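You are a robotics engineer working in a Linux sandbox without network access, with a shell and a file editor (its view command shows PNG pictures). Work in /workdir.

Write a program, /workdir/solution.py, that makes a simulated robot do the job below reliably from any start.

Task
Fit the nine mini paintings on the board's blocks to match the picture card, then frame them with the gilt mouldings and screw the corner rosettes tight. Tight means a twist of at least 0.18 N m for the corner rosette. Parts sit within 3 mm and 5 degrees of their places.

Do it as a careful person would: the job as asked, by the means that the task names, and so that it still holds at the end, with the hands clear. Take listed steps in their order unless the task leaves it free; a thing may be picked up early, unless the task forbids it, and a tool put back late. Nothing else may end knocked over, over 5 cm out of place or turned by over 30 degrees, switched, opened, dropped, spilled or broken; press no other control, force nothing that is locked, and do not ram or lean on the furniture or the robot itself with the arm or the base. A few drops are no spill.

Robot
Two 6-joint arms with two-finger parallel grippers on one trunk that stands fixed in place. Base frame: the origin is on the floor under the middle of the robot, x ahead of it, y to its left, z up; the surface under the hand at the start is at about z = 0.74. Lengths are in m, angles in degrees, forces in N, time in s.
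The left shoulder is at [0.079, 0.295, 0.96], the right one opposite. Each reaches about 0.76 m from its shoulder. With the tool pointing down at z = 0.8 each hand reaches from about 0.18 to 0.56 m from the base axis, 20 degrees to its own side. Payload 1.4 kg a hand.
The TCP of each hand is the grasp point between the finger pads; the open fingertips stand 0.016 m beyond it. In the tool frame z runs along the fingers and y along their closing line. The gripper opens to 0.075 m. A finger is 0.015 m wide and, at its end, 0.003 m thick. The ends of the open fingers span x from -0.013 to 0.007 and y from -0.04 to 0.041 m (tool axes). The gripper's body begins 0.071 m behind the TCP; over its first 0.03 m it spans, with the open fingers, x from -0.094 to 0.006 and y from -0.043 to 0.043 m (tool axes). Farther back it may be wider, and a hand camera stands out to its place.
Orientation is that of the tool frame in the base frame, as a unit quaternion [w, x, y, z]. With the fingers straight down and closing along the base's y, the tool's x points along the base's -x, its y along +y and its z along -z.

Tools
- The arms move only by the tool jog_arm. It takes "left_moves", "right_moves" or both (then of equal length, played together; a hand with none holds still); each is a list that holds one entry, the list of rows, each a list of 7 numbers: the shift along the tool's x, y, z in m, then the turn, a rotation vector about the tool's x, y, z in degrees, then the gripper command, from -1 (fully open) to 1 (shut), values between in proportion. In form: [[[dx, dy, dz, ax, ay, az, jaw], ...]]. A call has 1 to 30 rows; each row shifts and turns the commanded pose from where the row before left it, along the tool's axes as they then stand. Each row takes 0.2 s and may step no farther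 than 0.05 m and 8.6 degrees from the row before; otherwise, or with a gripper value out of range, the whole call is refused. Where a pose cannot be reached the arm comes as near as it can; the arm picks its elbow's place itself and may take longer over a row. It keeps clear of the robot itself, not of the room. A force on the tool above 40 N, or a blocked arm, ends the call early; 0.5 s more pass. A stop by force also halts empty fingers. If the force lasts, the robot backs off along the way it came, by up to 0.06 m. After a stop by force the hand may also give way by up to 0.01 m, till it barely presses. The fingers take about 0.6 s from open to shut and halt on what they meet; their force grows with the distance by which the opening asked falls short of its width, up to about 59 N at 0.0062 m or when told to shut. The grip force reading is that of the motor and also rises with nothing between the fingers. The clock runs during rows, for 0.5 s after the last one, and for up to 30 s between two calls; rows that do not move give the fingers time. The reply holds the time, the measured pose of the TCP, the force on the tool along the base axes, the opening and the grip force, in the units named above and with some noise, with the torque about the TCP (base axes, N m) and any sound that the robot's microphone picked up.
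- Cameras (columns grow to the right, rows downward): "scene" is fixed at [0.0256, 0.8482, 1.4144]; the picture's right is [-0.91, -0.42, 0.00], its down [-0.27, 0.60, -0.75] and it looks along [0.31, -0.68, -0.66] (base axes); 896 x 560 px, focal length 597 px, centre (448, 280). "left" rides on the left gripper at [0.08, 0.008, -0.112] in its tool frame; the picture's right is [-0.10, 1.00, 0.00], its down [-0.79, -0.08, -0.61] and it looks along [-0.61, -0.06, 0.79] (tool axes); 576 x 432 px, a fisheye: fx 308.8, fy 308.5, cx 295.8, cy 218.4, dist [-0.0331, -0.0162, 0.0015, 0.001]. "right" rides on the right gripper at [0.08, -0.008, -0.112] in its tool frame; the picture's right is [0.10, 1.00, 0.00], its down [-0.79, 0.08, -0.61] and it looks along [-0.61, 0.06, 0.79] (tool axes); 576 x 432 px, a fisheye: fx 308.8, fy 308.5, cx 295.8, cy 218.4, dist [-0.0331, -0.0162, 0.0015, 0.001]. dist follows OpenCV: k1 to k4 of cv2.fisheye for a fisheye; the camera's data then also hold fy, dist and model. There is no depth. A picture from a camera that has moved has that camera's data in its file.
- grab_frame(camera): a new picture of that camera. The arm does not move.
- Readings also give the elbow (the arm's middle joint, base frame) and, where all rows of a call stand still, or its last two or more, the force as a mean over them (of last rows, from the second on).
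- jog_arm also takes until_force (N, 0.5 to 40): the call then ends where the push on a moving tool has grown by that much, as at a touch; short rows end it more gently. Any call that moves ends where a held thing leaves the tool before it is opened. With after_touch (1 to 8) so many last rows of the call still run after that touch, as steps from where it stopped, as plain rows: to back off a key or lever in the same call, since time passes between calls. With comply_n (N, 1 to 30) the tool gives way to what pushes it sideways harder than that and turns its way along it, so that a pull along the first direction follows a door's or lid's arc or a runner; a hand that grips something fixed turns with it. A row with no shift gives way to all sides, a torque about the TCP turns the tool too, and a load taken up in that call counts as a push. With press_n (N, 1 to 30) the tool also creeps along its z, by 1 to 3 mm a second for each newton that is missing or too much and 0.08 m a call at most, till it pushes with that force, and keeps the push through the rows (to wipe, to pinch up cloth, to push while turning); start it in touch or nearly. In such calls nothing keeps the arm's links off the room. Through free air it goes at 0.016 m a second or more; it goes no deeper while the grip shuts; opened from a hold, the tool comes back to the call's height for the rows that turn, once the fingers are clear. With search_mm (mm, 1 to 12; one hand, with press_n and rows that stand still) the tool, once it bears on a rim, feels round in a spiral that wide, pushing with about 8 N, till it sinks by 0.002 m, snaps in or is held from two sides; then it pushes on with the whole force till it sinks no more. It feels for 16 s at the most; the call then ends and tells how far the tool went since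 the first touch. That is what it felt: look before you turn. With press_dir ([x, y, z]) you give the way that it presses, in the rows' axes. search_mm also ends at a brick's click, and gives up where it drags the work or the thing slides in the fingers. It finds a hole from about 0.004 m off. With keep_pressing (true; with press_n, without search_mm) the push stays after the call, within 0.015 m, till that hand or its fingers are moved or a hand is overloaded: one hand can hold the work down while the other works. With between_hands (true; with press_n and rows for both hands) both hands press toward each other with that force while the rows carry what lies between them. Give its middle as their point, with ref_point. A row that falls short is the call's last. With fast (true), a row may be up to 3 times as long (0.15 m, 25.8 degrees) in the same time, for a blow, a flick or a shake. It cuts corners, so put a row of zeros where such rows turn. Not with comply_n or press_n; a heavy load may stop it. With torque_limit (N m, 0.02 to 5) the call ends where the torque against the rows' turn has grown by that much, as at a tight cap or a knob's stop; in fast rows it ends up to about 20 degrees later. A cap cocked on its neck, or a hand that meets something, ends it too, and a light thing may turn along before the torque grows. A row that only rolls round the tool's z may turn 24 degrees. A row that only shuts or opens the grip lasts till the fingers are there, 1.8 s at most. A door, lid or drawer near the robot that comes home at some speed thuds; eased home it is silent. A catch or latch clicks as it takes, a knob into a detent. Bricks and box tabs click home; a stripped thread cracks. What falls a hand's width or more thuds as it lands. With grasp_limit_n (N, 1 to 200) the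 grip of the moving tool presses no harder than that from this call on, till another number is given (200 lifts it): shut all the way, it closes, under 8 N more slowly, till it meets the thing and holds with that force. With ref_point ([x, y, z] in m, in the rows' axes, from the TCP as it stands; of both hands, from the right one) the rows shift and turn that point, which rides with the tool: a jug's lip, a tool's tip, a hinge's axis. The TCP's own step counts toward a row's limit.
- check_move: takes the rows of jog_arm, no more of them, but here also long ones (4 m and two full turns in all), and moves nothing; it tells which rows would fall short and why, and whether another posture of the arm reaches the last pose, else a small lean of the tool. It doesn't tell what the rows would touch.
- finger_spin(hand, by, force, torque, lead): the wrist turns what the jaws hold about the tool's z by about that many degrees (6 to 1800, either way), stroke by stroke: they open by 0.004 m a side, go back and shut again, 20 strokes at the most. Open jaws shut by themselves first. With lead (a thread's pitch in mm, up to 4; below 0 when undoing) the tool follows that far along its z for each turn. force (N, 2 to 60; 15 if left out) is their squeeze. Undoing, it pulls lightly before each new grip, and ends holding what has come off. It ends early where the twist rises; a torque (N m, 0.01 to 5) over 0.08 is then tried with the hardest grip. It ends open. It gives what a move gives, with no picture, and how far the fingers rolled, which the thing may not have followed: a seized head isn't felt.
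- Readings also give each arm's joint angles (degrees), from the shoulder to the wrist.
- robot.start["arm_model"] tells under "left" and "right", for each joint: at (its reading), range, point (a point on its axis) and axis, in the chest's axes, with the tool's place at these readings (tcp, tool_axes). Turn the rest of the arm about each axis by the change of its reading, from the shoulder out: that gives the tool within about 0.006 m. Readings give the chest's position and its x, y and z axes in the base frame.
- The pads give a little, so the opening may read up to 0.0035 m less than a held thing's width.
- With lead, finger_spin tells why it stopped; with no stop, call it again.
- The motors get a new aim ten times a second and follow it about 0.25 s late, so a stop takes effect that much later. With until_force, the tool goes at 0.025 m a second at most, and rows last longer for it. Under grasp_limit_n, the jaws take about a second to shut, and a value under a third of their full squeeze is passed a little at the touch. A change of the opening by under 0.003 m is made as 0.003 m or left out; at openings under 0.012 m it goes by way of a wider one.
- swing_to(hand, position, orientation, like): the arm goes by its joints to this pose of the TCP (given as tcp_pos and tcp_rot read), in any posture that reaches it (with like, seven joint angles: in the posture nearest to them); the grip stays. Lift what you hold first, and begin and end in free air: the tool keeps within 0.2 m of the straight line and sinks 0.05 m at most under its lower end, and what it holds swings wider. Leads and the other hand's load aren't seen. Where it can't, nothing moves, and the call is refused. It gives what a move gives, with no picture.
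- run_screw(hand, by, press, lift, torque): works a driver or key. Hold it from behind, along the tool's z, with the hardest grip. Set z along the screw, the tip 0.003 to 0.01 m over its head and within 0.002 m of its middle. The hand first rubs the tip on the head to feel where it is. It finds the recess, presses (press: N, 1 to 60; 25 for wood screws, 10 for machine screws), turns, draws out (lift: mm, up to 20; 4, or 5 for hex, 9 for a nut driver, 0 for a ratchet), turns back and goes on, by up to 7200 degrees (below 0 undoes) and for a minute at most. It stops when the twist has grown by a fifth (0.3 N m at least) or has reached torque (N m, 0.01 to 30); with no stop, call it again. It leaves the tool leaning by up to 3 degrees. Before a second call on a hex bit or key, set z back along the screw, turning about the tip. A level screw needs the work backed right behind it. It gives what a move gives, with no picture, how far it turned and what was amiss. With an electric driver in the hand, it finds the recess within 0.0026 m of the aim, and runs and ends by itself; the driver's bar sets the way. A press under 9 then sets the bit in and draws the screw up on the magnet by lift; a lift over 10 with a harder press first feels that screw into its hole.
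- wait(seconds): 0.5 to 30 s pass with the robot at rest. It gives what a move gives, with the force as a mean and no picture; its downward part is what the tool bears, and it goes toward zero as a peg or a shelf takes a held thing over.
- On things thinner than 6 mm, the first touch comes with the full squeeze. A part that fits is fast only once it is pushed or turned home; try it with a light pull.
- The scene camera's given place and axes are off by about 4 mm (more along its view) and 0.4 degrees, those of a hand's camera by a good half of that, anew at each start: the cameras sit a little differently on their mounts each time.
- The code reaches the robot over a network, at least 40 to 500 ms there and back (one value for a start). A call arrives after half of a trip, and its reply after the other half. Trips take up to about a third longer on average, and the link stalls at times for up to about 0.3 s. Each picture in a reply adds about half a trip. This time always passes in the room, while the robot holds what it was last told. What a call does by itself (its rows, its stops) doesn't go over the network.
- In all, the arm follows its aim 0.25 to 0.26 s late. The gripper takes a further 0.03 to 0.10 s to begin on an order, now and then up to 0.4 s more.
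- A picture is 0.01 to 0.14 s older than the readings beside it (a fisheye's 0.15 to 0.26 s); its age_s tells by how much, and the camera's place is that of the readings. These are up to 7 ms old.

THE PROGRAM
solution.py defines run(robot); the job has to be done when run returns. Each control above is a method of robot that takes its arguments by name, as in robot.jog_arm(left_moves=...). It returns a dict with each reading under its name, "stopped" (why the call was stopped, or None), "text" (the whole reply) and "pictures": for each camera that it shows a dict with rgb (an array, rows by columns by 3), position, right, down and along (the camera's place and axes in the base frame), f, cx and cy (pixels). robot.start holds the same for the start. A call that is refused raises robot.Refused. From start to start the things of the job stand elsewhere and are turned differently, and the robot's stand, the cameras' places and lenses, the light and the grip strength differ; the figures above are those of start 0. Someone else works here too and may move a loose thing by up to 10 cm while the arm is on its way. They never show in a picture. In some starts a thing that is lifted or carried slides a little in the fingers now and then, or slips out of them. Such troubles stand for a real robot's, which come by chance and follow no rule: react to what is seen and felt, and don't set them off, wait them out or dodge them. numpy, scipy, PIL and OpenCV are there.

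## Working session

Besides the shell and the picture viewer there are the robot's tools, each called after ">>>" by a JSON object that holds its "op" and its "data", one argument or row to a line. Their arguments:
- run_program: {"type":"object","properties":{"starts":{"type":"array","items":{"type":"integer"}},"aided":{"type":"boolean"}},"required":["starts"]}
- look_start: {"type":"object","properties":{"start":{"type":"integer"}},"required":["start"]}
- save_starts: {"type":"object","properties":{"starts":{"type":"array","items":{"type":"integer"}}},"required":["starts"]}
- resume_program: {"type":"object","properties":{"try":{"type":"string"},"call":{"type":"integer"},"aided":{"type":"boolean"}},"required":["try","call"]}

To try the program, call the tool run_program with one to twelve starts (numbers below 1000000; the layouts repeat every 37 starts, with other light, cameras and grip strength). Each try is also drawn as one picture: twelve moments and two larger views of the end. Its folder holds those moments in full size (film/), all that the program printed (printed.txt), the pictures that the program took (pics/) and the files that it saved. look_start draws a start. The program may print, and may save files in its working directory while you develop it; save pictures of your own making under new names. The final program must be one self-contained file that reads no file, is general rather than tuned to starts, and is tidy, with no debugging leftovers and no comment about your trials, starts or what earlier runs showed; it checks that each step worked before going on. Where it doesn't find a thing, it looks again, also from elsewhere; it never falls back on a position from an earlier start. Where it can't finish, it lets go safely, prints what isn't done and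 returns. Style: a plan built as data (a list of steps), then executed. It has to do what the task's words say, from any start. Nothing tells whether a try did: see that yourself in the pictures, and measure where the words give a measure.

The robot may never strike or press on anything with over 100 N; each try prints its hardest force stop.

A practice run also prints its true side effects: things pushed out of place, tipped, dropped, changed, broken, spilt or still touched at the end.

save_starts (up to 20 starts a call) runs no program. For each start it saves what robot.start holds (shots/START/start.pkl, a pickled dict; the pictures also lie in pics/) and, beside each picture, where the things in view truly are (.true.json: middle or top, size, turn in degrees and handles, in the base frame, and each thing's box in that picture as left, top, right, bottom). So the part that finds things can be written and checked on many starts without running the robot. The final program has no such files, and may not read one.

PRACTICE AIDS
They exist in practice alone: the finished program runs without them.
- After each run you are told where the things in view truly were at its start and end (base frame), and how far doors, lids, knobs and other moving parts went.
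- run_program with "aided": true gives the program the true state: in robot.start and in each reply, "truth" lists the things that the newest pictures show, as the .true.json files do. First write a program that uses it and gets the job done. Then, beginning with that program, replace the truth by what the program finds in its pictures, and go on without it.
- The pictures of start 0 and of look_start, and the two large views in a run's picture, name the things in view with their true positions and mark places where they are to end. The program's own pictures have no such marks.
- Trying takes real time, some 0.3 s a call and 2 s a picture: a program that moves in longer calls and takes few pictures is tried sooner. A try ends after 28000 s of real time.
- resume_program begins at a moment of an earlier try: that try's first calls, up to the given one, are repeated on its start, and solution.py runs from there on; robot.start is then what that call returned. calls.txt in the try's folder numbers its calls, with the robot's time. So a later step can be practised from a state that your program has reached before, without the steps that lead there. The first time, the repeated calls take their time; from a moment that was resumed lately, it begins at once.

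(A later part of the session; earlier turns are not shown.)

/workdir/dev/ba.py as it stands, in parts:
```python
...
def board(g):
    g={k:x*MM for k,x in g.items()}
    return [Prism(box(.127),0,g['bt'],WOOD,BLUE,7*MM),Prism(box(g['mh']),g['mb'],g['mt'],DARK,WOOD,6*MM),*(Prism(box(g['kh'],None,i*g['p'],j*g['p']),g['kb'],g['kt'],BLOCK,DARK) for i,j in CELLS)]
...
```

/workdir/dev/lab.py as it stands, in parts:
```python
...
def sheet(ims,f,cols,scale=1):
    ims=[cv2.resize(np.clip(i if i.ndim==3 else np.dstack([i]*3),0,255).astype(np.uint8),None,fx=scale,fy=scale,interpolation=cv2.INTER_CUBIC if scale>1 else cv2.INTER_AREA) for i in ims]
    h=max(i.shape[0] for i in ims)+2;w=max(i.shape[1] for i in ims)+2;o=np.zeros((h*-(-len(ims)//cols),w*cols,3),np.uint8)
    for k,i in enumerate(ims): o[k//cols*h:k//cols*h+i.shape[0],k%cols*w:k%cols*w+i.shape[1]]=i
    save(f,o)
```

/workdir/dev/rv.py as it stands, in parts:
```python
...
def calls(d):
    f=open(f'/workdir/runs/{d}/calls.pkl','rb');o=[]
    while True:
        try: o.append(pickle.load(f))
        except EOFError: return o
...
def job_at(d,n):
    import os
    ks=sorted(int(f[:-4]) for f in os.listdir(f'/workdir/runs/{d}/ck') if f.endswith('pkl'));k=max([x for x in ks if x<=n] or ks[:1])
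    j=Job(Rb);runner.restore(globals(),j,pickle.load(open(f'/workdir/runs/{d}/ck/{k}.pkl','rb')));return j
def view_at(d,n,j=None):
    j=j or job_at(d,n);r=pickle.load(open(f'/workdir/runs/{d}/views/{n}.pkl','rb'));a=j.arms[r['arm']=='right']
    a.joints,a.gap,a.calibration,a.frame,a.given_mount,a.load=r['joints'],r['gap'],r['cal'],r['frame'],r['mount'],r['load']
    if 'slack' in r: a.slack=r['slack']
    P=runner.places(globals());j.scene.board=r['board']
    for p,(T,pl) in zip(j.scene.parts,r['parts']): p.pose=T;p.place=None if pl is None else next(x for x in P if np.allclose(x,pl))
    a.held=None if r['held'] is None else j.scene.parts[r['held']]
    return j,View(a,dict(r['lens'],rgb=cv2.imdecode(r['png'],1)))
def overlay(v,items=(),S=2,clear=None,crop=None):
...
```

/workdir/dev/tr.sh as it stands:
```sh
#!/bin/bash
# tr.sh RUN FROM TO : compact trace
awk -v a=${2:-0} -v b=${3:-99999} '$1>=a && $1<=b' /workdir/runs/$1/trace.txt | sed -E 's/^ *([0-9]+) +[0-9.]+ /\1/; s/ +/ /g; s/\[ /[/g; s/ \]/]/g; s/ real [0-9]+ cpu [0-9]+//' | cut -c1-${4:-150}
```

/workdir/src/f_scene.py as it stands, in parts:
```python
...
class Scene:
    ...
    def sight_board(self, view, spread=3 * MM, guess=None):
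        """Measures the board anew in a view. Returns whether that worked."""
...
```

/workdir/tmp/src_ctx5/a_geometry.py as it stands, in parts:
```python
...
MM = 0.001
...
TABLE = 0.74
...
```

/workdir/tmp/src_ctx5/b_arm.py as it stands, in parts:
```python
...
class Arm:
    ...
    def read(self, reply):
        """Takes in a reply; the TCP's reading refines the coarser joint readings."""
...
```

```bash
cd /workdir && dev/tr.sh 025_start9 829 1010 | head -90; cd dev; python tm.py 025_start9 | head -30
```

```text
829 ===== check moulding 1
831 look_at right (0.479 -0.024 0.880 h15 t20) eye [38. -143. 223.] n538 s0.70
831 gaps [3.5 -0.2] n68 s1.00
831 nudge
835 lower [0. -0.3 2. -0. -0. -0.3] True
840 look_at left (0.479 -0.032 0.821 h-150 t-9) eye [-5. 22. 204.] n789 s0.67
840 gaps [-1.2 -1.4] n68 s1.00
840 ===== check moulding 2
842 look_at left (0.388 0.083 0.880 h-91 t5) eye [14. 76. 245.] n1144 s0.77
842 gaps [2.2 -0.2] n63 s1.00
842 nudge
845 lower [0.5 0.9 -0.1 -0.3 0.3 0.4] True
849 look_at left (0.377 0.123 0.876 h-75 t20) eye [-26. 142. 214.] n1190 s0.77
849 gaps [0.1 -0.7] n62 s0.98
849 ===== check moulding 3
852 look_at right (0.397 -0.167 0.879 h90 t20) eye [1. 147. 223.] n1053 s0.73
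852 gaps [1.8 0.7] n66 s0.99
852 nudge
855 lower [1.7 1.8 2.7 0.4 0.2 -0.1] True
859 look_at right (0.402 -0.125 0.834 h89 t6) eye [-5. 78. 204.] n937 s0.70
859 gaps [-0.4 -0.4] n67 s0.99
859 ===== check moulding 4
861 look_at right (0.289 -0.028 0.831 h1 t5) eye [-2. 78. 201.] n945 s0.78
861 gaps [3.4 1.7] n63 s1.00
861 nudge
865 lower [-0.8 1.6 0.3 -0.2 0.1 0.] True
870 look_at right (0.285 -0.030 0.832 h-0 t5) eye [-3. 80. 204.] n923 s0.73
870 gaps [2.3 -0.1] n64 s1.00
870 nudge
874 lower [-1.8 0.1 -0. -0.4 0.2 -0.1] True
879 look_at right (0.288 -0.029 0.831 h-0 t5) eye [-2. 77. 202.] n966 s0.78
879 gaps [0.3 0.] n64 s0.98
879 ===== tighten rosette 1
882 sits True [0.7 -0.3 -1.6 0. 0. -0.] n32 s1.00 B [392.9 -24.1 739.5 3.6]
885 twist False [-2.4 -0.3 0.1 -0.1 0.3 0.5] T 0.01 F [2.4 -0.7 0.2] gap 0.0297
889 sits True [0.4 0. -2.1 0. 0. -0.] n32 s1.00 B [393. -23.4 741.5 3.3]
894 twist False [-2.1 -1. 1.4 -0.2 0.1 0.6] T 0.05 F [0.2 -1. -0.3] gap 0.0297
898 sits True [0.3 -0. -2.7 0. 0. -0.] n32 s1.00 B [393.5 -23.7 740.7 3.2]
901 twist False [-1.8 -1.8 0.7 -0.3 0.2 0.6] T 0.03 F [-0.5 0.4 -3.] gap 0.0297
905 sits True [0.3 0. -3.1 0. 0. -0.] n32 s1.00 B [393.6 -23.4 740.9 3.3]
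909 twist False [-1.6 -0.3 0. 0.2 0.3 0.4] T -0.01 F [1.7 -1.9 0.8] gap 0.0297
913 sits True [0.1 0.2 -3.7 0. -0. -0.] n32 s1.00 B [393.4 -23.1 741.1 3.1]
918 ! jog_arm [('stopped', 'stopped in row 3 (left hand): the torque grew by the amount asked; the commanded pose is now the measured one')]
923 twist True [-5.5 0.3 -1.9 31.6 -0.7 168.5] T 0.47 F [1.2 -0.4 1.] gap 0.0297
926 ===== check moulding 1
929 look_at right (0.477 -0.001 0.825 h150 t-10) eye [9. 21. 214.] n855 s0.72
929 gaps [-1.5 -2.1] n65 s1.00
931 look_at right (0.475 0.003 0.825 h150 t-10) eye [5. 20. 214.] n852 s0.71
931 gaps [-1.5 -2.] n67 s0.99
934 look_at right (0.475 0.002 0.825 h150 t-10) eye [4. 21. 214.] n854 s0.70
934 gaps [-1.5 -2.] n67 s0.99
934 ===== check moulding 2
937 look_at left (0.383 0.125 0.878 h-90 t20) eye [10. 147. 217.] n1169 s0.77
937 gaps [0.2 -0.3] n62 s1.00
937 ===== check moulding 3
940 look_at right (0.399 -0.121 0.833 h90 t5) eye [-5. 73. 204.] n951 s0.75
940 gaps [-0.5 0.5] n66 s0.99
940 ===== check moulding 4
942 look_at right (0.289 -0.030 0.829 h0 t5) eye [-2. 77. 201.] n975 s0.80
942 gaps [0.5 0.5] n63 s0.98
942 ===== tighten rosette 2
945 sits True [-0.4 1. -0.4 -0. -0. -0.] n32 s1.00 B [389.7 -23.9 739.2 3.]
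949 twist False [-4. 0.7 1.8 0.1 0.5 1.1] T 0.04 F [2.2 0.9 -0.9] gap 0.0308
953 sits True [-0.3 0.6 -1.1 -0. -0. -0.] n32 s1.00 B [390. -23.4 739.9 3.1]
957 twist False [-3.8 0.5 0.9 0.1 0.8 0.8] T 0.0 F [0.3 1. -0.1] gap 0.0308
961 sits True [-0.4 0.6 -1.5 -0. -0. -0.] n32 s1.00 B [389.5 -24. 740. 3.]
965 twist False [-2.8 0.8 2.1 0.3 0.8 0.9] T 0.04 F [1. 1. 0.5] gap 0.0308
969 sits True [-0.3 0.5 -1.9 -0. -0. -0.] n32 s1.00 B [390.7 -22.8 740.1 3.3]
974 twist False [-3.1 0.4 1.6 0. 0.5 1.1] T 0.05 F [0.8 0.2 0.1] gap 0.0308
978 sits True [-0.2 0.5 -2.3 -0. -0. -0.] n32 s1.00 B [389.7 -23.7 739.9 3.1]
982 twist False [-2.5 1. 2.7 0.1 0.4 0.8] T 0.03 F [1.4 -0.4 1.] gap 0.0308
986 sits True [-0.2 0.4 -2.7 -0. -0. -0.] n32 s1.00 B [389.7 -24.4 739.8 3.]
990 twist False [-4.4 0.6 1.2 0.2 0.6 0.9] T 0.03 F [1.5 1.2 0.5] gap 0.0308
994 sits True [-0.3 0.4 -3.3 -0. -0. -0.] n32 s1.00 B [389.7 -24.2 739.6 2.9]
999 twist False [-4.9 0.8 2. 0.3 0.6 0.8] T -0.02 F [2.3 0.6 -2.1] gap 0.0304
1003 sits True [-0.3 0.4 -3.7 -0. -0. -0.] n32 s1.00 B [390.5 -23.8 739.8 2.8]
1007 twist False [-4.7 1.3 1.4 0.3 0.5 0.7] T 0.02 F [2.2 -1.5 -0.8] gap 0.0304
831 [0.403, -0.023] -87.0 {'M2': (1, 2, -1, 0), 'M3': (-1, 3, -1, 0), 'M1': (1, 0, -1, 0), 'M0': (2, 3, -1, 0), 'R0': (1, -1, 38, 93, 0), 'R1': (1, 0, 38, -27, 0)}
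840 [0.403, -0.023] -87.0 {'M0': (2, 0, 0, 0)}
859 [0.403, -0.023] -87.0 {'M2': (1, 0, -1, 0)}
870 [0.403, -0.023] -87.0 {'M3': (-1, 1, -1, 0)}
889 [0.403, -0.023] -87.0 {'R0': (0, -1, 38, -86, 0)}
898 [0.404, -0.023] -87.0 {'R0': (0, -1, 37, 94, 0)}
905 [0.403, -0.023] -87.0 {'R0': (1, -1, 37, -86, 0)}
913 [0.403, -0.023] -87.0 {'R0': (1, -1, 36, 93, 0)}
929 [0.403, -0.024] -87.0 {'R0': (1, 0, 36, 84, 0)}
953 [0.403, -0.024] -87.0 {'R1': (1, 1, 38, 154, 0)}
961 [0.403, -0.024] -87.0 {'R1': (1, 1, 37, -25, 0)}
969 [0.403, -0.024] -87.0 {'R1': (1, 0, 37, 156, 0)}
978 [0.403, -0.024] -87.0 {'R1': (1, 1, 36, -23, 0)}
986 [0.404, -0.024] -87.0 {'R1': (0, 1, 36, 158, 0)}
994 [0.404, -0.024] -87.0 {'R1': (1, 1, 35, -22, 0)}
1003 [0.404, -0.024] -87.0 {'R1': (1, 1, 35, 160, 0)}
1011 [0.405, -0.023] -88.0 {'M1': (-2, -1, 0, 0), 'R0': (-1, 0, 36, 83, 0), 'R1': (-1, -1, 34, -19, 0)}
1020 [0.405, -0.024] -88.0 {'M0': (0, -1, 0, 0), 'R1': (-1, 0, 34, 163, 0)}
1028 [0.405, -0.024] -88.0 {'R1': (-1, 0, 33, -14, 0)}
1036 [0.405, -0.024] -88.0 {'R1': (0, 0, 33, 167, 0)}
1052 [0.405, -0.024] -88.0 {'R1': (0, 0, 32, 117, 0)}
1073 [0.405, -0.024] -88.0 {'M2': (-1, 1, 0, 0)}
1109 [0.405, -0.024] -88.0 {'M2': (-4, 5, -1, 0), 'M3': (-2, -1, 1, 0)}
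1127 [0.404, -0.023] -88.0 {'M1': (0, 0, 0, 0)}
1147 [0.404, -0.023] -88.0 {'M2': (-7, 8, -1, 0)}
1156 [0.405, -0.023] -88.0 {'M1': (-2, -1, 0, 0)}
1165 [0.405, -0.023] -88.0 {'M2': (-6, 11, -1, 0)}
1223 [0.405, -0.024] -88.0 {'M2': (-7, 11, 1, 0)}
1418 [0.403, -0.024] -88.0 {'M2': (-7, 13, -1, 0), 'M1': (0, 0, 0, 0), 'M0': (0, 16, -6, -1)}
1434 [0.403, -0.024] -88.0 {'M3': (0, 0, 0, 0)}
```

```bash
cd /workdir && dev/tr.sh 025_start9 1036 1170 | head -70; cd dev; python - <<'EOF'
from rv import *
for n,name,k,r in calls('025_start9'):
    if 914<=n<=925: print(n,name,r.get('left_tcp_pos'),r.get('left_joint angles'),r.get('left_ft_torque'),r.get('left_wrist_force'),r.get('left_gripper_width'),[ (a,r[a]) for a in r if 'sound' in a])
EOF
python rv.py 025_start9 913,929,1109,1147 2 1.3
```

```text
1036 sits True [0. 0.1 -5.4 -0. 0. -0.] n32 s1.00 B [391.3 -23.4 739.8 2.6]
1041 ! jog_arm [('stopped', 'stopped in row 8 (left hand): the torque grew by the amount asked; the commanded pose is now the measured one')]
1046 twist True [-1.7 -0.2 0.7 22.7 0.1 127.8] T 0.42 F [0.3 -0.7 1.4] gap 0.0297
1049 ===== check moulding 1
1052 look_at right (0.474 -0.000 0.827 h150 t-10) eye [7. 17. 216.] n880 s0.70
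1052 gaps [-1.1 -2.] n67 s0.99
1052 ===== check moulding 2
1055 look_at left (0.389 0.118 0.878 h-90 t20) eye [11. 140. 217.] n1177 s0.79
1055 gaps [0.4 -0.2] n66 s1.00
1055 ===== check moulding 3
1058 look_at right (0.402 -0.129 0.833 h90 t5) eye [-5. 82. 204.] n911 s0.76
1058 gaps [-0.3 0.2] n66 s0.99
1058 ===== check moulding 4
1060 look_at right (0.291 -0.027 0.831 h1 t5) eye [-2. 77. 202.] n1005 s0.82
1060 gaps [0.5 0.5] n66 s0.99
1060 ===== tighten rosette 3
1064 sits True [0.5 0.4 -1. -0. 0. -0.] n32 s1.00 B [392.2 -23.1 740.4 2.7]
1069 twist False [0.8 1.3 1. 0.4 -0.5 0.6] T 0.03 F [0.5 -2. 1.2] gap 0.0297
1073 sits True [0.2 0.2 -1.3 -0. -0. -0.] n32 s1.00 B [392.5 -23.2 741.1 3.]
1077 twist False [0.6 -0.3 0.6 0.1 -0.1 0.6] T 0.03 F [-0.7 1.7 0.2] gap 0.0297
1081 sits True [0.2 0.2 -1.8 -0. -0. -0.] n32 s1.00 B [392.6 -22.9 741.3 3.]
1086 twist False [0.6 -0.2 0.5 0. -0.2 0.5] T 0.03 F [-0.8 0.4 -0.7] gap 0.0297
1090 sits True [0.2 0.2 -2.4 -0. -0. -0.] n32 s1.00 B [392.6 -22.8 741.1 3.1]
1094 ! jog_arm [('stopped', 'stopped in row 20 (left hand): the torque grew by the amount asked; the commanded pose is now the measured one')]
1105 twist False [1.8 -0.4 -1.7 3.9 -0.3 20.1] T 0.12 F [-1. 0.8 0.9] gap 0.0297
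1109 sits True [0.1 0.4 -2.9 -0. -0. -0.] n32 s1.00 B [392. -21. 740.6 3.]
1114 twist False [1.3 -0.4 0.4 -0. -0.4 0.3] T 0.03 F [0.2 -0.9 -2.2] gap 0.0304
1118 sits True [0.1 0.6 -3.6 -0. 0. -0.] n32 s1.00 B [391.7 -22.4 741.1 2.7]
1123 twist False [0.7 -1.1 -0.6 0. -0.1 0.7] T 0.04 F [0.9 -1.2 -0.7] gap 0.0304
1127 sits True [0.1 0.4 -4. -0. 0. -0.] n32 s1.00 B [391.7 -22.1 740.8 2.6]
1132 ! jog_arm [('stopped', 'stopped in row 21 (left hand): the torque grew by the amount asked; the commanded pose is now the measured one')]
1143 twist False [0.6 -0. 0.1 3.2 -0.5 18.] T 0.06 F [-1.6 0.9 -4.5] gap 0.0301
1147 sits True [-0. 0.5 -4.5 -0. -0. -0.] n32 s1.00 B [391.7 -21.8 740.8 2.6]
1152 twist False [0.6 0.8 0.5 0.1 -0. 0.5] T 0.02 F [-0.2 0.1 -0.2] gap 0.0308
1156 sits True [0.1 0.3 -4.9 -0. 0. -0.] n32 s1.00 B [391.7 -22.1 741. 2.7]
1161 twist False [0.2 0.3 -0.4 -0. 0.1 0.5] T 0.06 F [0.4 -1.7 0.5] gap 0.0308
1165 sits True [-0. 0.4 -5.3 -0. -0. -0.] n32 s1.00 B [391.8 -22.3 741.2 2.7]
1169 twist False [0.9 -0.1 1.2 -0.1 0. 0.7] T 0.05 F [-1.3 2.1 -1.2] gap 0.0308
914 jog_arm [0.5118, 0.0898, 0.7925] [23.4, 56.0, 0.0, 63.9, 52.7, 99.6, 70.7] [0.01, 0.01, -0.03] [-0.5, 0.5, 0.9] 0.0437 []
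915 jog_arm [0.5146, 0.0861, 0.79] [23.7, 56.9, 0.0, 62.9, 52.5, 99.6, 70.8] [0.0, -0.03, 0.01] [-0.9, -0.2, -0.4] 0.0437 []
916 jog_arm [0.5131, 0.0863, 0.7884] [23.7, 56.5, 0.0, 63.9, 51.8, 99.6, 70.8] [0.0, -0.02, -0.01] [2.8, -1.3, 0.1] 0.0437 []
917 jog_arm [0.5144, 0.0883, 0.789] [23.6, 56.3, 0.0, 64.2, 51.4, 100.1, 70.8] [0.08, -0.01, 0.0] [-0.1, 0.5, 0.0] 0.0297 []
918 jog_arm [0.5157, 0.0888, 0.7885] [23.6, 56.4, 0.0, 64.2, 50.5, 100.0, 67.1] [-0.26, -0.38, 0.0] [-1.9, -0.3, 1.4] 0.0297 []
919 wait [0.5157, 0.0887, 0.7886] [23.6, 56.4, 0.0, 64.2, 50.5, 100.0, 67.1] [-0.18, -0.22, 0.0] [-0.4, 0.4, 0.2] 0.0297 []
920 jog_arm [0.5158, 0.0886, 0.7887] [23.6, 56.1, 0.0, 64.7, 49.8, 99.9, 66.0] [0.08, 0.1, 0.05] [1.5, -0.7, 0.8] 0.0297 []
921 jog_arm [0.5154, 0.0883, 0.7886] [23.7, 55.8, 0.0, 65.4, 49.0, 99.9, 64.3] [0.3, 0.27, 0.17] [1.6, -0.5, 0.2] 0.0297 []
922 jog_arm [0.5153, 0.088, 0.7887] [23.8, 55.8, 0.0, 65.4, 48.7, 99.8, 63.2] [0.2, 0.13, 0.28] [0.5, -0.4, 0.5] 0.0297 []
923 jog_arm [0.5156, 0.0879, 0.7889] [23.8, 55.8, 0.0, 65.3, 48.5, 99.8, 62.0] [0.12, -0.15, 0.47] [1.2, -0.4, 1.0] 0.0297 []
924 jog_arm [0.5156, 0.0881, 0.7891] [23.8, 55.4, 0.0, 66.2, 47.9, 99.9, 62.7] [0.33, 0.24, 0.21] [2.3, -1.6, 1.7] 0.0297 []
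925 jog_arm [0.5148, 0.0885, 0.7887] [23.8, 55.4, 0.0, 66.3, 48.0, 99.9, 62.3] [0.03, -0.05, 0.03] [-1.5, 0.1, -0.1] 0.0437 []
```

View /workdir/tmp/a.png

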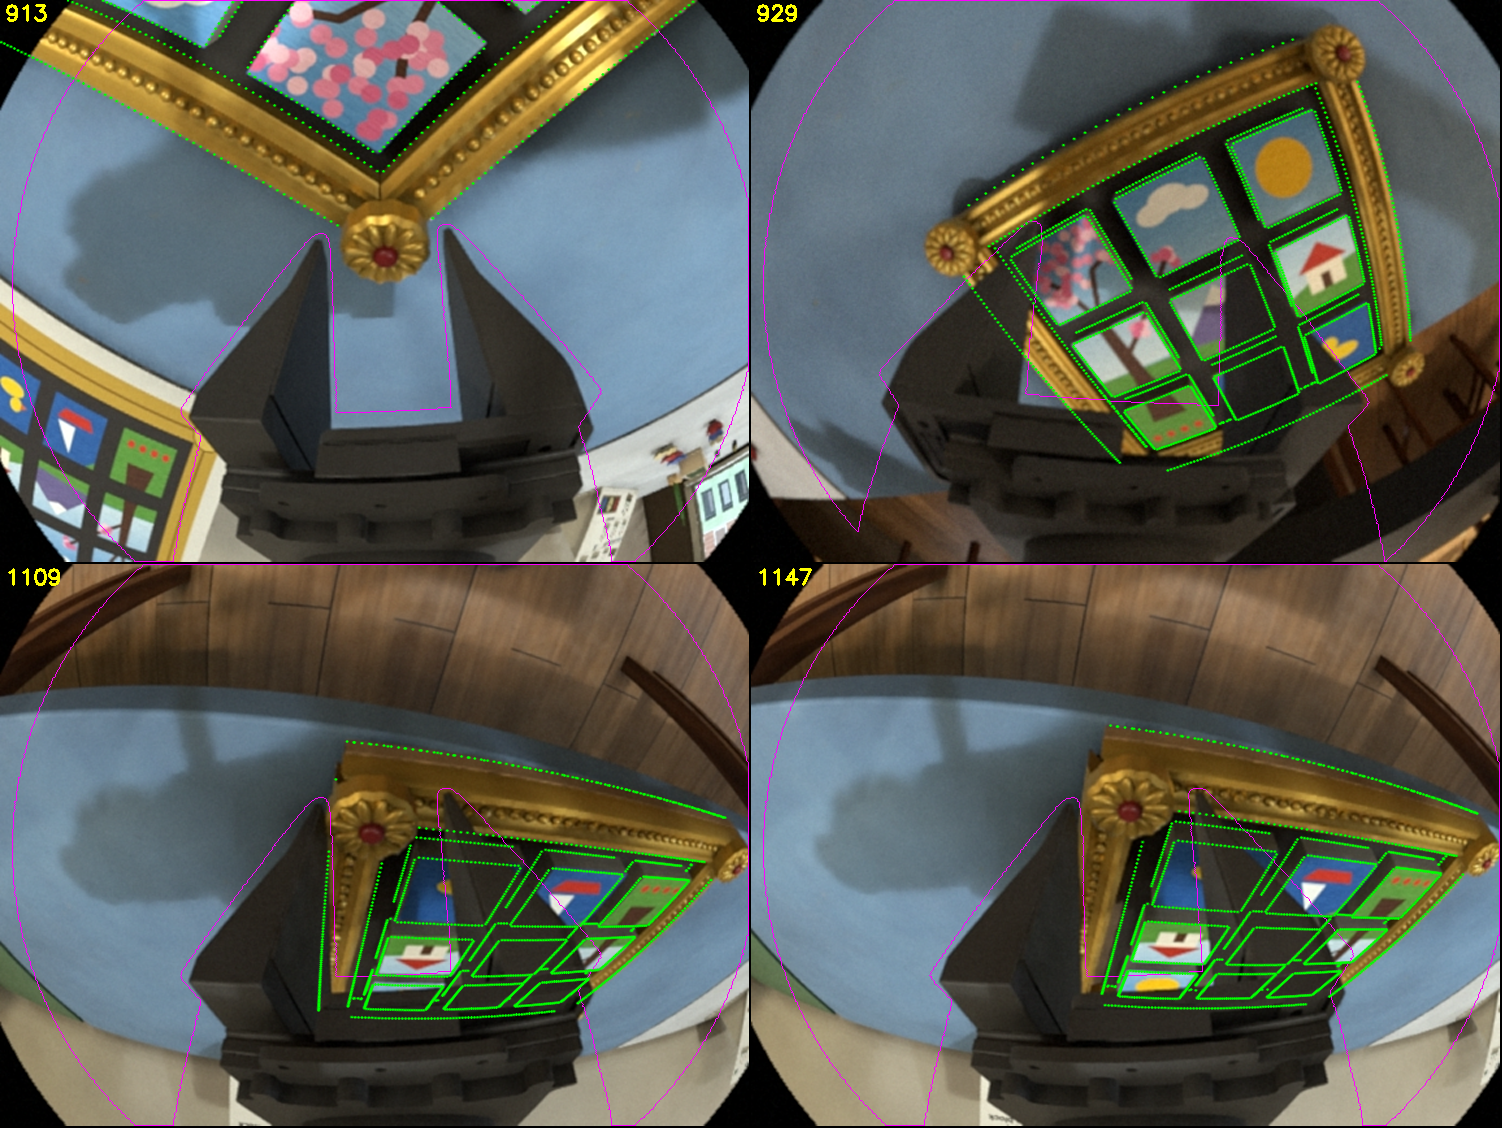

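```bash
cd /workdir/dev && cat > t28.py <<'EOF'
from rv import *
d=sys.argv[1];lo,hi=int(sys.argv[2]),int(sys.argv[3]);j=job_at(d,lo);C=calls(d);a=None;row=[]
for n,name,k,r in C:
    if not lo<=n<=hi: continue
    if name=='grab_frame':
        j,v=view_at(d,n,j);a=v.arm;a.motors=a.joints;ok=j.scene.sight_board(v);print(*row);row=[n,'B%.1f'%((j.scene.board[2,3]-TABLE)/MM)]
    elif a:
        a.read(r);h=inv(j.scene.board)@a.hand;row+=['%s%.1f'%('g' if a.gap<.035 else '',h[2,3]/MM)+('!' if r['stopped'] else '')]
print(*row)
EOF
python t28.py 025_start9 882 1200 | cut -c1-130;  python t28.py 024_start9 909 969 | cut -c1-150
```

```text
882 B-0.5 29.7 g28.6 g28.2 g27.9 27.9 30.0
889 B1.5 28.6 29.2 29.5 g29.7 g29.6 g29.6 29.6 34.3
898 B0.7 29.6 g29.1 g28.9 g28.8 28.6 32.8
905 B0.9 31.5 29.0 g28.6 g28.3 g28.3 28.2 32.8
913 B1.1 31.0 27.9 25.9 g26.3 g26.3! g26.3 g25.8 g25.7 g25.7 g25.7 g26.0 25.7 72.4 239.7 239.7
929 B0.4 85.3
931 B0.5 85.7 85.7
934 B0.4 241.1 241.1
937 B0.2 239.0 239.2
940 B0.4 88.9
942 B-0.2 246.6 246.6
945 B-0.8 30.5 29.5 g29.5 g29.6 g29.6 30.4 36.9
953 B-0.1 30.2 29.0 g28.8 g28.7 g28.5 28.2 35.7
961 B0.0 28.5 30.2 g30.6 g30.1 g30.2 30.0 35.2
969 B0.1 28.2 30.5 29.4 g29.4 g29.5 g29.6 29.7 35.7
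978 B-0.1 27.8 29.8 g30.9 g30.7 g30.7 30.7 35.2
986 B-0.2 27.5 28.5 g28.7 g28.9 g28.9 28.8 36.6
994 B-0.4 28.4 29.9 29.7 g29.7 g29.7 g29.5 29.5 35.7
1003 B-0.2 28.7 29.0 g29.0 g29.1 g29.0 28.9 36.6
1011 B0.2 29.1 29.2 30.3 g30.5 g30.3 g30.3 30.3 35.5
1020 B-0.2 29.0 30.0 g31.2 g31.0 g30.9 30.9 35.3
1028 B-0.5 28.7 29.1 g29.1 g29.1 g29.1 29.1 36.1
1036 B-0.2 30.3 30.3 29.0 g28.7 g28.8! g28.8 g28.8 g28.8 g28.9 g28.9 g28.9 28.9 73.2 236.8 237.0
1052 B0.5 241.8 241.8
1055 B0.9 240.7 240.7
1058 B0.4 90.4
1060 B-0.1 245.3 245.4 245.4
1064 B0.4 27.9 27.9 30.2 g30.7 g29.7 g29.7 29.6 30.6
1073 B1.1 29.6 29.4 g29.7 g29.3 g29.2 29.2 31.3
1081 B1.3 30.6 28.0 29.2 g29.3 g29.1 g29.1 29.3 33.7
1090 B1.1 33.3 28.5 g28.2 g28.3! g28.3 g27.7 g27.7 g27.5 g27.4 g27.4 g27.3 g27.5 g27.4 g27.3 g27.2 g27.3 27.4 30.4
1109 B0.6 28.8 28.7 28.7 g29.0 g29.1 g29.1 29.1 36.0
1118 B1.1 32.0 28.3 28.3 g28.2 g28.1 g28.1 29.7 35.5
1127 B0.8 32.4 31.0 28.5 g28.4 g28.3! g28.3 g28.2 g28.1 g28.4 g28.3 g28.0 g28.0 g28.2 g28.2 g28.2 g28.7 g28.7 29.0 36.5
1147 B0.8 33.3 28.3 29.5 g29.4 g29.1 g29.1 29.0 33.0
1156 B1.0 30.4 30.9 30.4 g28.6 g28.2 g28.2 28.6 32.4
1165 B1.2 31.2 29.9 g29.9 g29.9 g29.9 29.9 32.7
1173 B0.6 32.9 28.3 28.3 g28.9 g28.2! g28.2 g27.9 g28.2 g28.0 g27.9 g27.7 g27.6 g27.6 g27.7 g27.5 g27.5 g27.5 27.6 32.2
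1193 B0.8 31.3 31.1 30.2 g30.3 g30.5! g30.5 g30.5

909 B-0.7 31.8 30.9 g30.8 g30.5 g30.3 30.8 37.6 37.6
918 B-0.8 30.6 30.0 30.6 g30.7 g30.5 g30.5 30.5 37.9 36.8
928 B-0.9 30.9 29.2 g29.1 g29.1 g29.1 g29.1 g29.2 g29.0 g29.0 g29.2 g29.1 g29.1 g29.1 g28.9 g29.3 g29.4 g29.1 g29.3 g29.3 30.4 36.9 36.7
951 B-0.8 32.2 30.1 28.8 g28.8 g28.7 g28.6 g28.5 g28.5
960 B-0.4 g27.9
962 B-0.2 g27.7
964 B-0.3 g28.4 27.8 34.8 66.8
969 B-0.1
```

```bash
cd /workdir && dev/tr.sh 025_start9 1205 1245 120| head -24; echo ...; dev/tr.sh 025_start9 1290 1760 130 | grep -v "look_at\|gaps\|lower" | head -75 | cut -c1-110; cd dev; python - <<'EOF'
from rv import *
for n,name,k,r in calls('025_start9'):
    if 1040<=n<=1047: print(n,name,r.get('left_joint angles')[6],r.get('left_ft_torque'))
EOF
```

```text
1207 ===== check moulding 1
1210 look_at right (0.474 -0.001 0.821 h150 t-10) eye [6. 18. 211.] n823 s0.67
1210 gaps [-1.2 -1.8] n67 s0.99
1210 ===== check moulding 2
1213 look_at left (0.388 0.115 0.875 h-90 t20) eye [12. 138. 213.] n1154 s0.76
1213 gaps [0.2 -0.2] n66 s1.00
1213 ===== check moulding 3
1216 look_at right (0.401 -0.128 0.831 h90 t5) eye [-5. 80. 202.] n846 s0.71
1216 gaps [9.5 11.4] n62 s0.94
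1216 nudge
1219 lower [0.9 -1.5 -0.3 -0. -0.2 0.1] True
1223 look_at right (0.401 -0.178 0.878 h90 t20) eye [1. 146. 222.] n1114 s0.75
1223 gaps [8.5 10.1] n65 s1.00
1223 nudge
1226 lower [-0.9 -0.2 0.4 0.4 0.3 -0.2] True
1230 look_at right (0.396 -0.140 0.878 h89 t5) eye [0. 82. 249.] n1082 s0.73
1230 gaps [9. 11.2] n65 s1.00
1230 nudge
1233 lower [-2.8 -1. -1.5 0.1 0.1 -0.1] True
1237 look_at right (0.399 -0.177 0.876 h90 t20) eye [2. 147. 220.] n1102 s0.75
1237 gaps [8.4 10.1] n65 s1.00
1237 nudge
1240 lower [0.7 -0.4 0.3 0.1 0.1 -0.] True
1242 SETBACK Setback('the moulding does not sit in its place')
...
1293 nudge
1300 nudge
1307 nudge
1312 SETBACK Setback('the moulding does not sit in its place')
1312 ===== recover
1318 ===== check moulding 3
1320 nudge
1327 nudge
1334 nudge
1341 nudge
1346 SETBACK Setback('the moulding does not sit in its place')
1346 ===== recover
1352 ===== tighten rosette 4
1354 sits True [-0.9 0.4 -1.1 -0. -0. -0.] n31 s0.97 B [395.1 -24.9 741.2 2.7]
1357 twist False [-3. -1.2 0.9 -0. 0.5 0.9] T 0.02 F [1. -0.4 -0.9] gap 0.0304
1361 sits True [-1. 0.2 -1.4 -0. -0. -0.] n32 s1.00 B [394.4 -23.3 741.5 2.8]
1365 twist False [-1.7 -0.6 -0.3 0.4 -0.3 0.7] T 0.08 F [1.4 -0.3 0.3] gap 0.0304
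1369 sits True [-1.2 0.2 -2. -0. -0. -0.] n32 s1.00 B [393.7 -23.5 742.1 3.]
1374 ! jog_arm [('stopped', 'stopped in row 20 (right hand): the torque grew by the amount asked; the commande
1385 twist False [1.1 1.1 -2.4 2.9 -0.5 15.] T 0.04 F [-0.2 -0.4 1.5] gap 0.0304
1389 sits True [-0.8 0.2 -2.3 -0. -0. -0.] n27 s0.84 B [394.1 -23.6 741.6 2.8]
1394 twist False [-2.3 -0.9 -0.8 -0.1 0.2 0.5] T 0.0 F [-1.6 -0.5 -1.1] gap 0.0304
1398 sits True [-1.3 0.1 -3.1 0. -0. -0.] n32 s1.00 B [394.1 -23.6 741.2 2.7]
1403 ! jog_arm [('stopped', 'stopped in row 20 (right hand): the torque grew by the amount asked; the commande
1414 twist False [-0.1 -0.1 -1.2 4.2 -0.1 23.3] T 0.02 F [1.5 0.7 0.1] gap 0.0301
1418 sits True [-1.1 0. -3.6 0. -0. -0.] n31 s0.97 B [393.3 -23.4 741. 2.7]
1421 twist False [-0.7 -1.5 -1.3 -0.1 -0. 0.4] T 0.02 F [0.2 -0.3 -1.9] gap 0.0304
1425 sits True [-1.1 -0.1 -4.1 0. -0. 0.] n27 s0.84 B [392.9 -23.5 741. 2.7]
1430 twist False [-1.6 -1. -1.2 0.1 0. 0.8] T 0.0 F [1.4 -0.7 -0.9] gap 0.0304
1434 sits True [-1.1 -0. -4.3 0. -0. -0.] n29 s0.91 B [392.8 -23.3 740.9 2.6]
1439 twist False [-0.2 -0.9 -0.8 0.2 -0.2 0.6] T 0.01 F [1.7 -0.4 0.2] gap 0.0304
1443 sits True [-1.3 -0. -5.5 0. -0. -0.] n30 s0.94 B [392.6 -24. 741. 2.6]
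1448 twist False [-1.5 -0.8 0.6 0.2 0. 0.9] T 0.01 F [2.5 1.3 -1.] gap 0.0304
1452 sits True [-1.3 -0.2 -5.6 0. -0. 0.] n30 s0.94 B [392.7 -23.5 741. 2.6]
1457 twist False [-0.4 -2.2 -0.5 -0.4 0.2 0.4] T -0.02 F [-0.6 -1.2 -1.] gap 0.0301
1461 sits True [-1.1 -0.1 -5.8 0. -0. -0.] n29 s0.91 B [392.3 -23.6 741.1 2.4]
1466 twist False [-0.8 -0.8 -0.3 0. -0. 1.1] T 0.06 F [-1.7 -0.9 0.3] gap 0.0301
1470 sits True [-1.4 -0.2 -6.5 0. -0. 0.] n32 s1.00 B [392.3 -23.7 741.3 2.4]
1475 ! jog_arm [('stopped', 'stopped in row 21 (right hand): the torque grew by the amount asked; the commande
1486 twist False [1.6 -0.6 -1.6 1.2 -0.4 9.] T 0.23 F [-1.5 -0.3 -0.6] gap 0.0297
1490 sits True [-1.4 -0.2 -6.8 0. -0. 0.] n32 s1.00 B [392.1 -24.1 741.1 2.3]
1495 ! jog_arm [('stopped', 'stopped in row 2 (right hand): the torque grew by the amount asked; the commanded
1502 twist True [-0.3 -0.3 2.8 28.8 0.1 167.8] T 0.39 F [0.6 -0.5 -0.6] gap 0.0301
1505 ===== check moulding 1
1507 ===== check moulding 2
1510 ===== check moulding 4
1513 ===== slide the board back
1513 slide_board (0.390 -0.023 0.740 h2 t-0) (0.480 0.030 0.740 h17 t0)
1523 grasp gap 0.049
1530 slide_board (0.479 0.029 0.740 h16 t-0)
1530 ===== check moulding 1
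1532 nudge
1540 nudge
1548 nudge
1556 nudge
1561 SETBACK Setback('the moulding does not sit in its place')
1561 ===== recover
1567 ===== check moulding 2
1569 ===== check moulding 4
1572 ===== check moulding 1
1575 nudge
1584 nudge
1591 nudge
1599 nudge
1604 SETBACK Setback('the moulding does not sit in its place')
1604 ===== recover
1610 ===== check moulding 1
1612 nudge
1619 nudge
1627 nudge
1635 nudge
1641 SETBACK Setback('the moulding does not sit in its place')
1641 ===== recover
1647 ===== check moulding 1
1649 nudge
1040 jog_arm 106.1 [0.02, 0.13, 0.01]
1041 jog_arm 59.2 [-0.32, -0.17, -0.06]
1042 wait 59.2 [-0.1, -0.03, -0.1]
1043 jog_arm 59.1 [-0.02, 0.04, 0.06]
1044 jog_arm 58.7 [-0.1, -0.03, 0.23]
1045 jog_arm 57.2 [0.12, 0.07, 0.32]
1046 jog_arm 55.5 [0.07, 0.02, 0.42]
1047 jog_arm 55.8 [-0.09, 0.0, -0.07]
```

```bash
cd /workdir/dev && python t28.py 025_start9 1354 1505 | cut -c1-100; python - <<'EOF'
from rv import *
j,v=view_at('025_start9',1216);a=overlay(v,[],1.3);j,v=view_at('025_start9',1507);b=overlay(v,[],1.3)
sheet([a,b],'../tmp/a.png',2)
EOF
```

```text
1354 B1.2 30.4 g29.1 g28.9 g28.8 28.8 33.7
1361 B1.5 33.1 30.6 g28.9 g28.0 g28.0 28.4 32.1
1369 B2.1 30.0 29.7 27.0 g26.9 g26.1! g26.2 g26.3 g26.5 g26.4 g26.4 g26.4 g26.5 g26.5 g26.4 g26.4 g2
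1389 B1.6 28.0 31.5 28.3 g28.1 g27.3 g27.3 27.4 33.5
1398 B1.2 31.1 29.6 27.5 g27.5 g27.1! g27.1 g27.1 g27.1 g27.5 g27.4 g27.3 g27.3 g27.3 g27.4 g27.4 g2
1418 B1.0 29.5 g27.6 g27.2 g27.2 27.2 33.6
1425 B1.0 32.2 30.9 28.3 g28.0 g27.1 g27.1 27.2 32.3
1434 B0.9 30.5 28.4 28.4 g28.4 g27.7 g27.7 27.5 31.8
1443 B1.0 31.0 29.3 29.3 g29.4 g28.9 g28.9 27.3 35.5
1452 B1.0 30.3 29.7 27.4 g27.6 g28.0 g27.9 27.9 33.3
1461 B1.1 30.0 30.7 28.0 g28.0 g28.1 g28.1 28.1 34.5
1470 B1.3 30.6 29.2 27.1 g27.1 g27.2! g27.2 g27.2 g27.3 g27.3 g27.3 g27.3 g27.3 g27.5 g27.5 g27.2 g2
1490 B1.1 27.3 28.1 29.0 g31.0 g31.4! g31.3 g31.1 g31.2 g31.2 g31.2 g31.2 g31.3 g31.3 31.3 76.4
```

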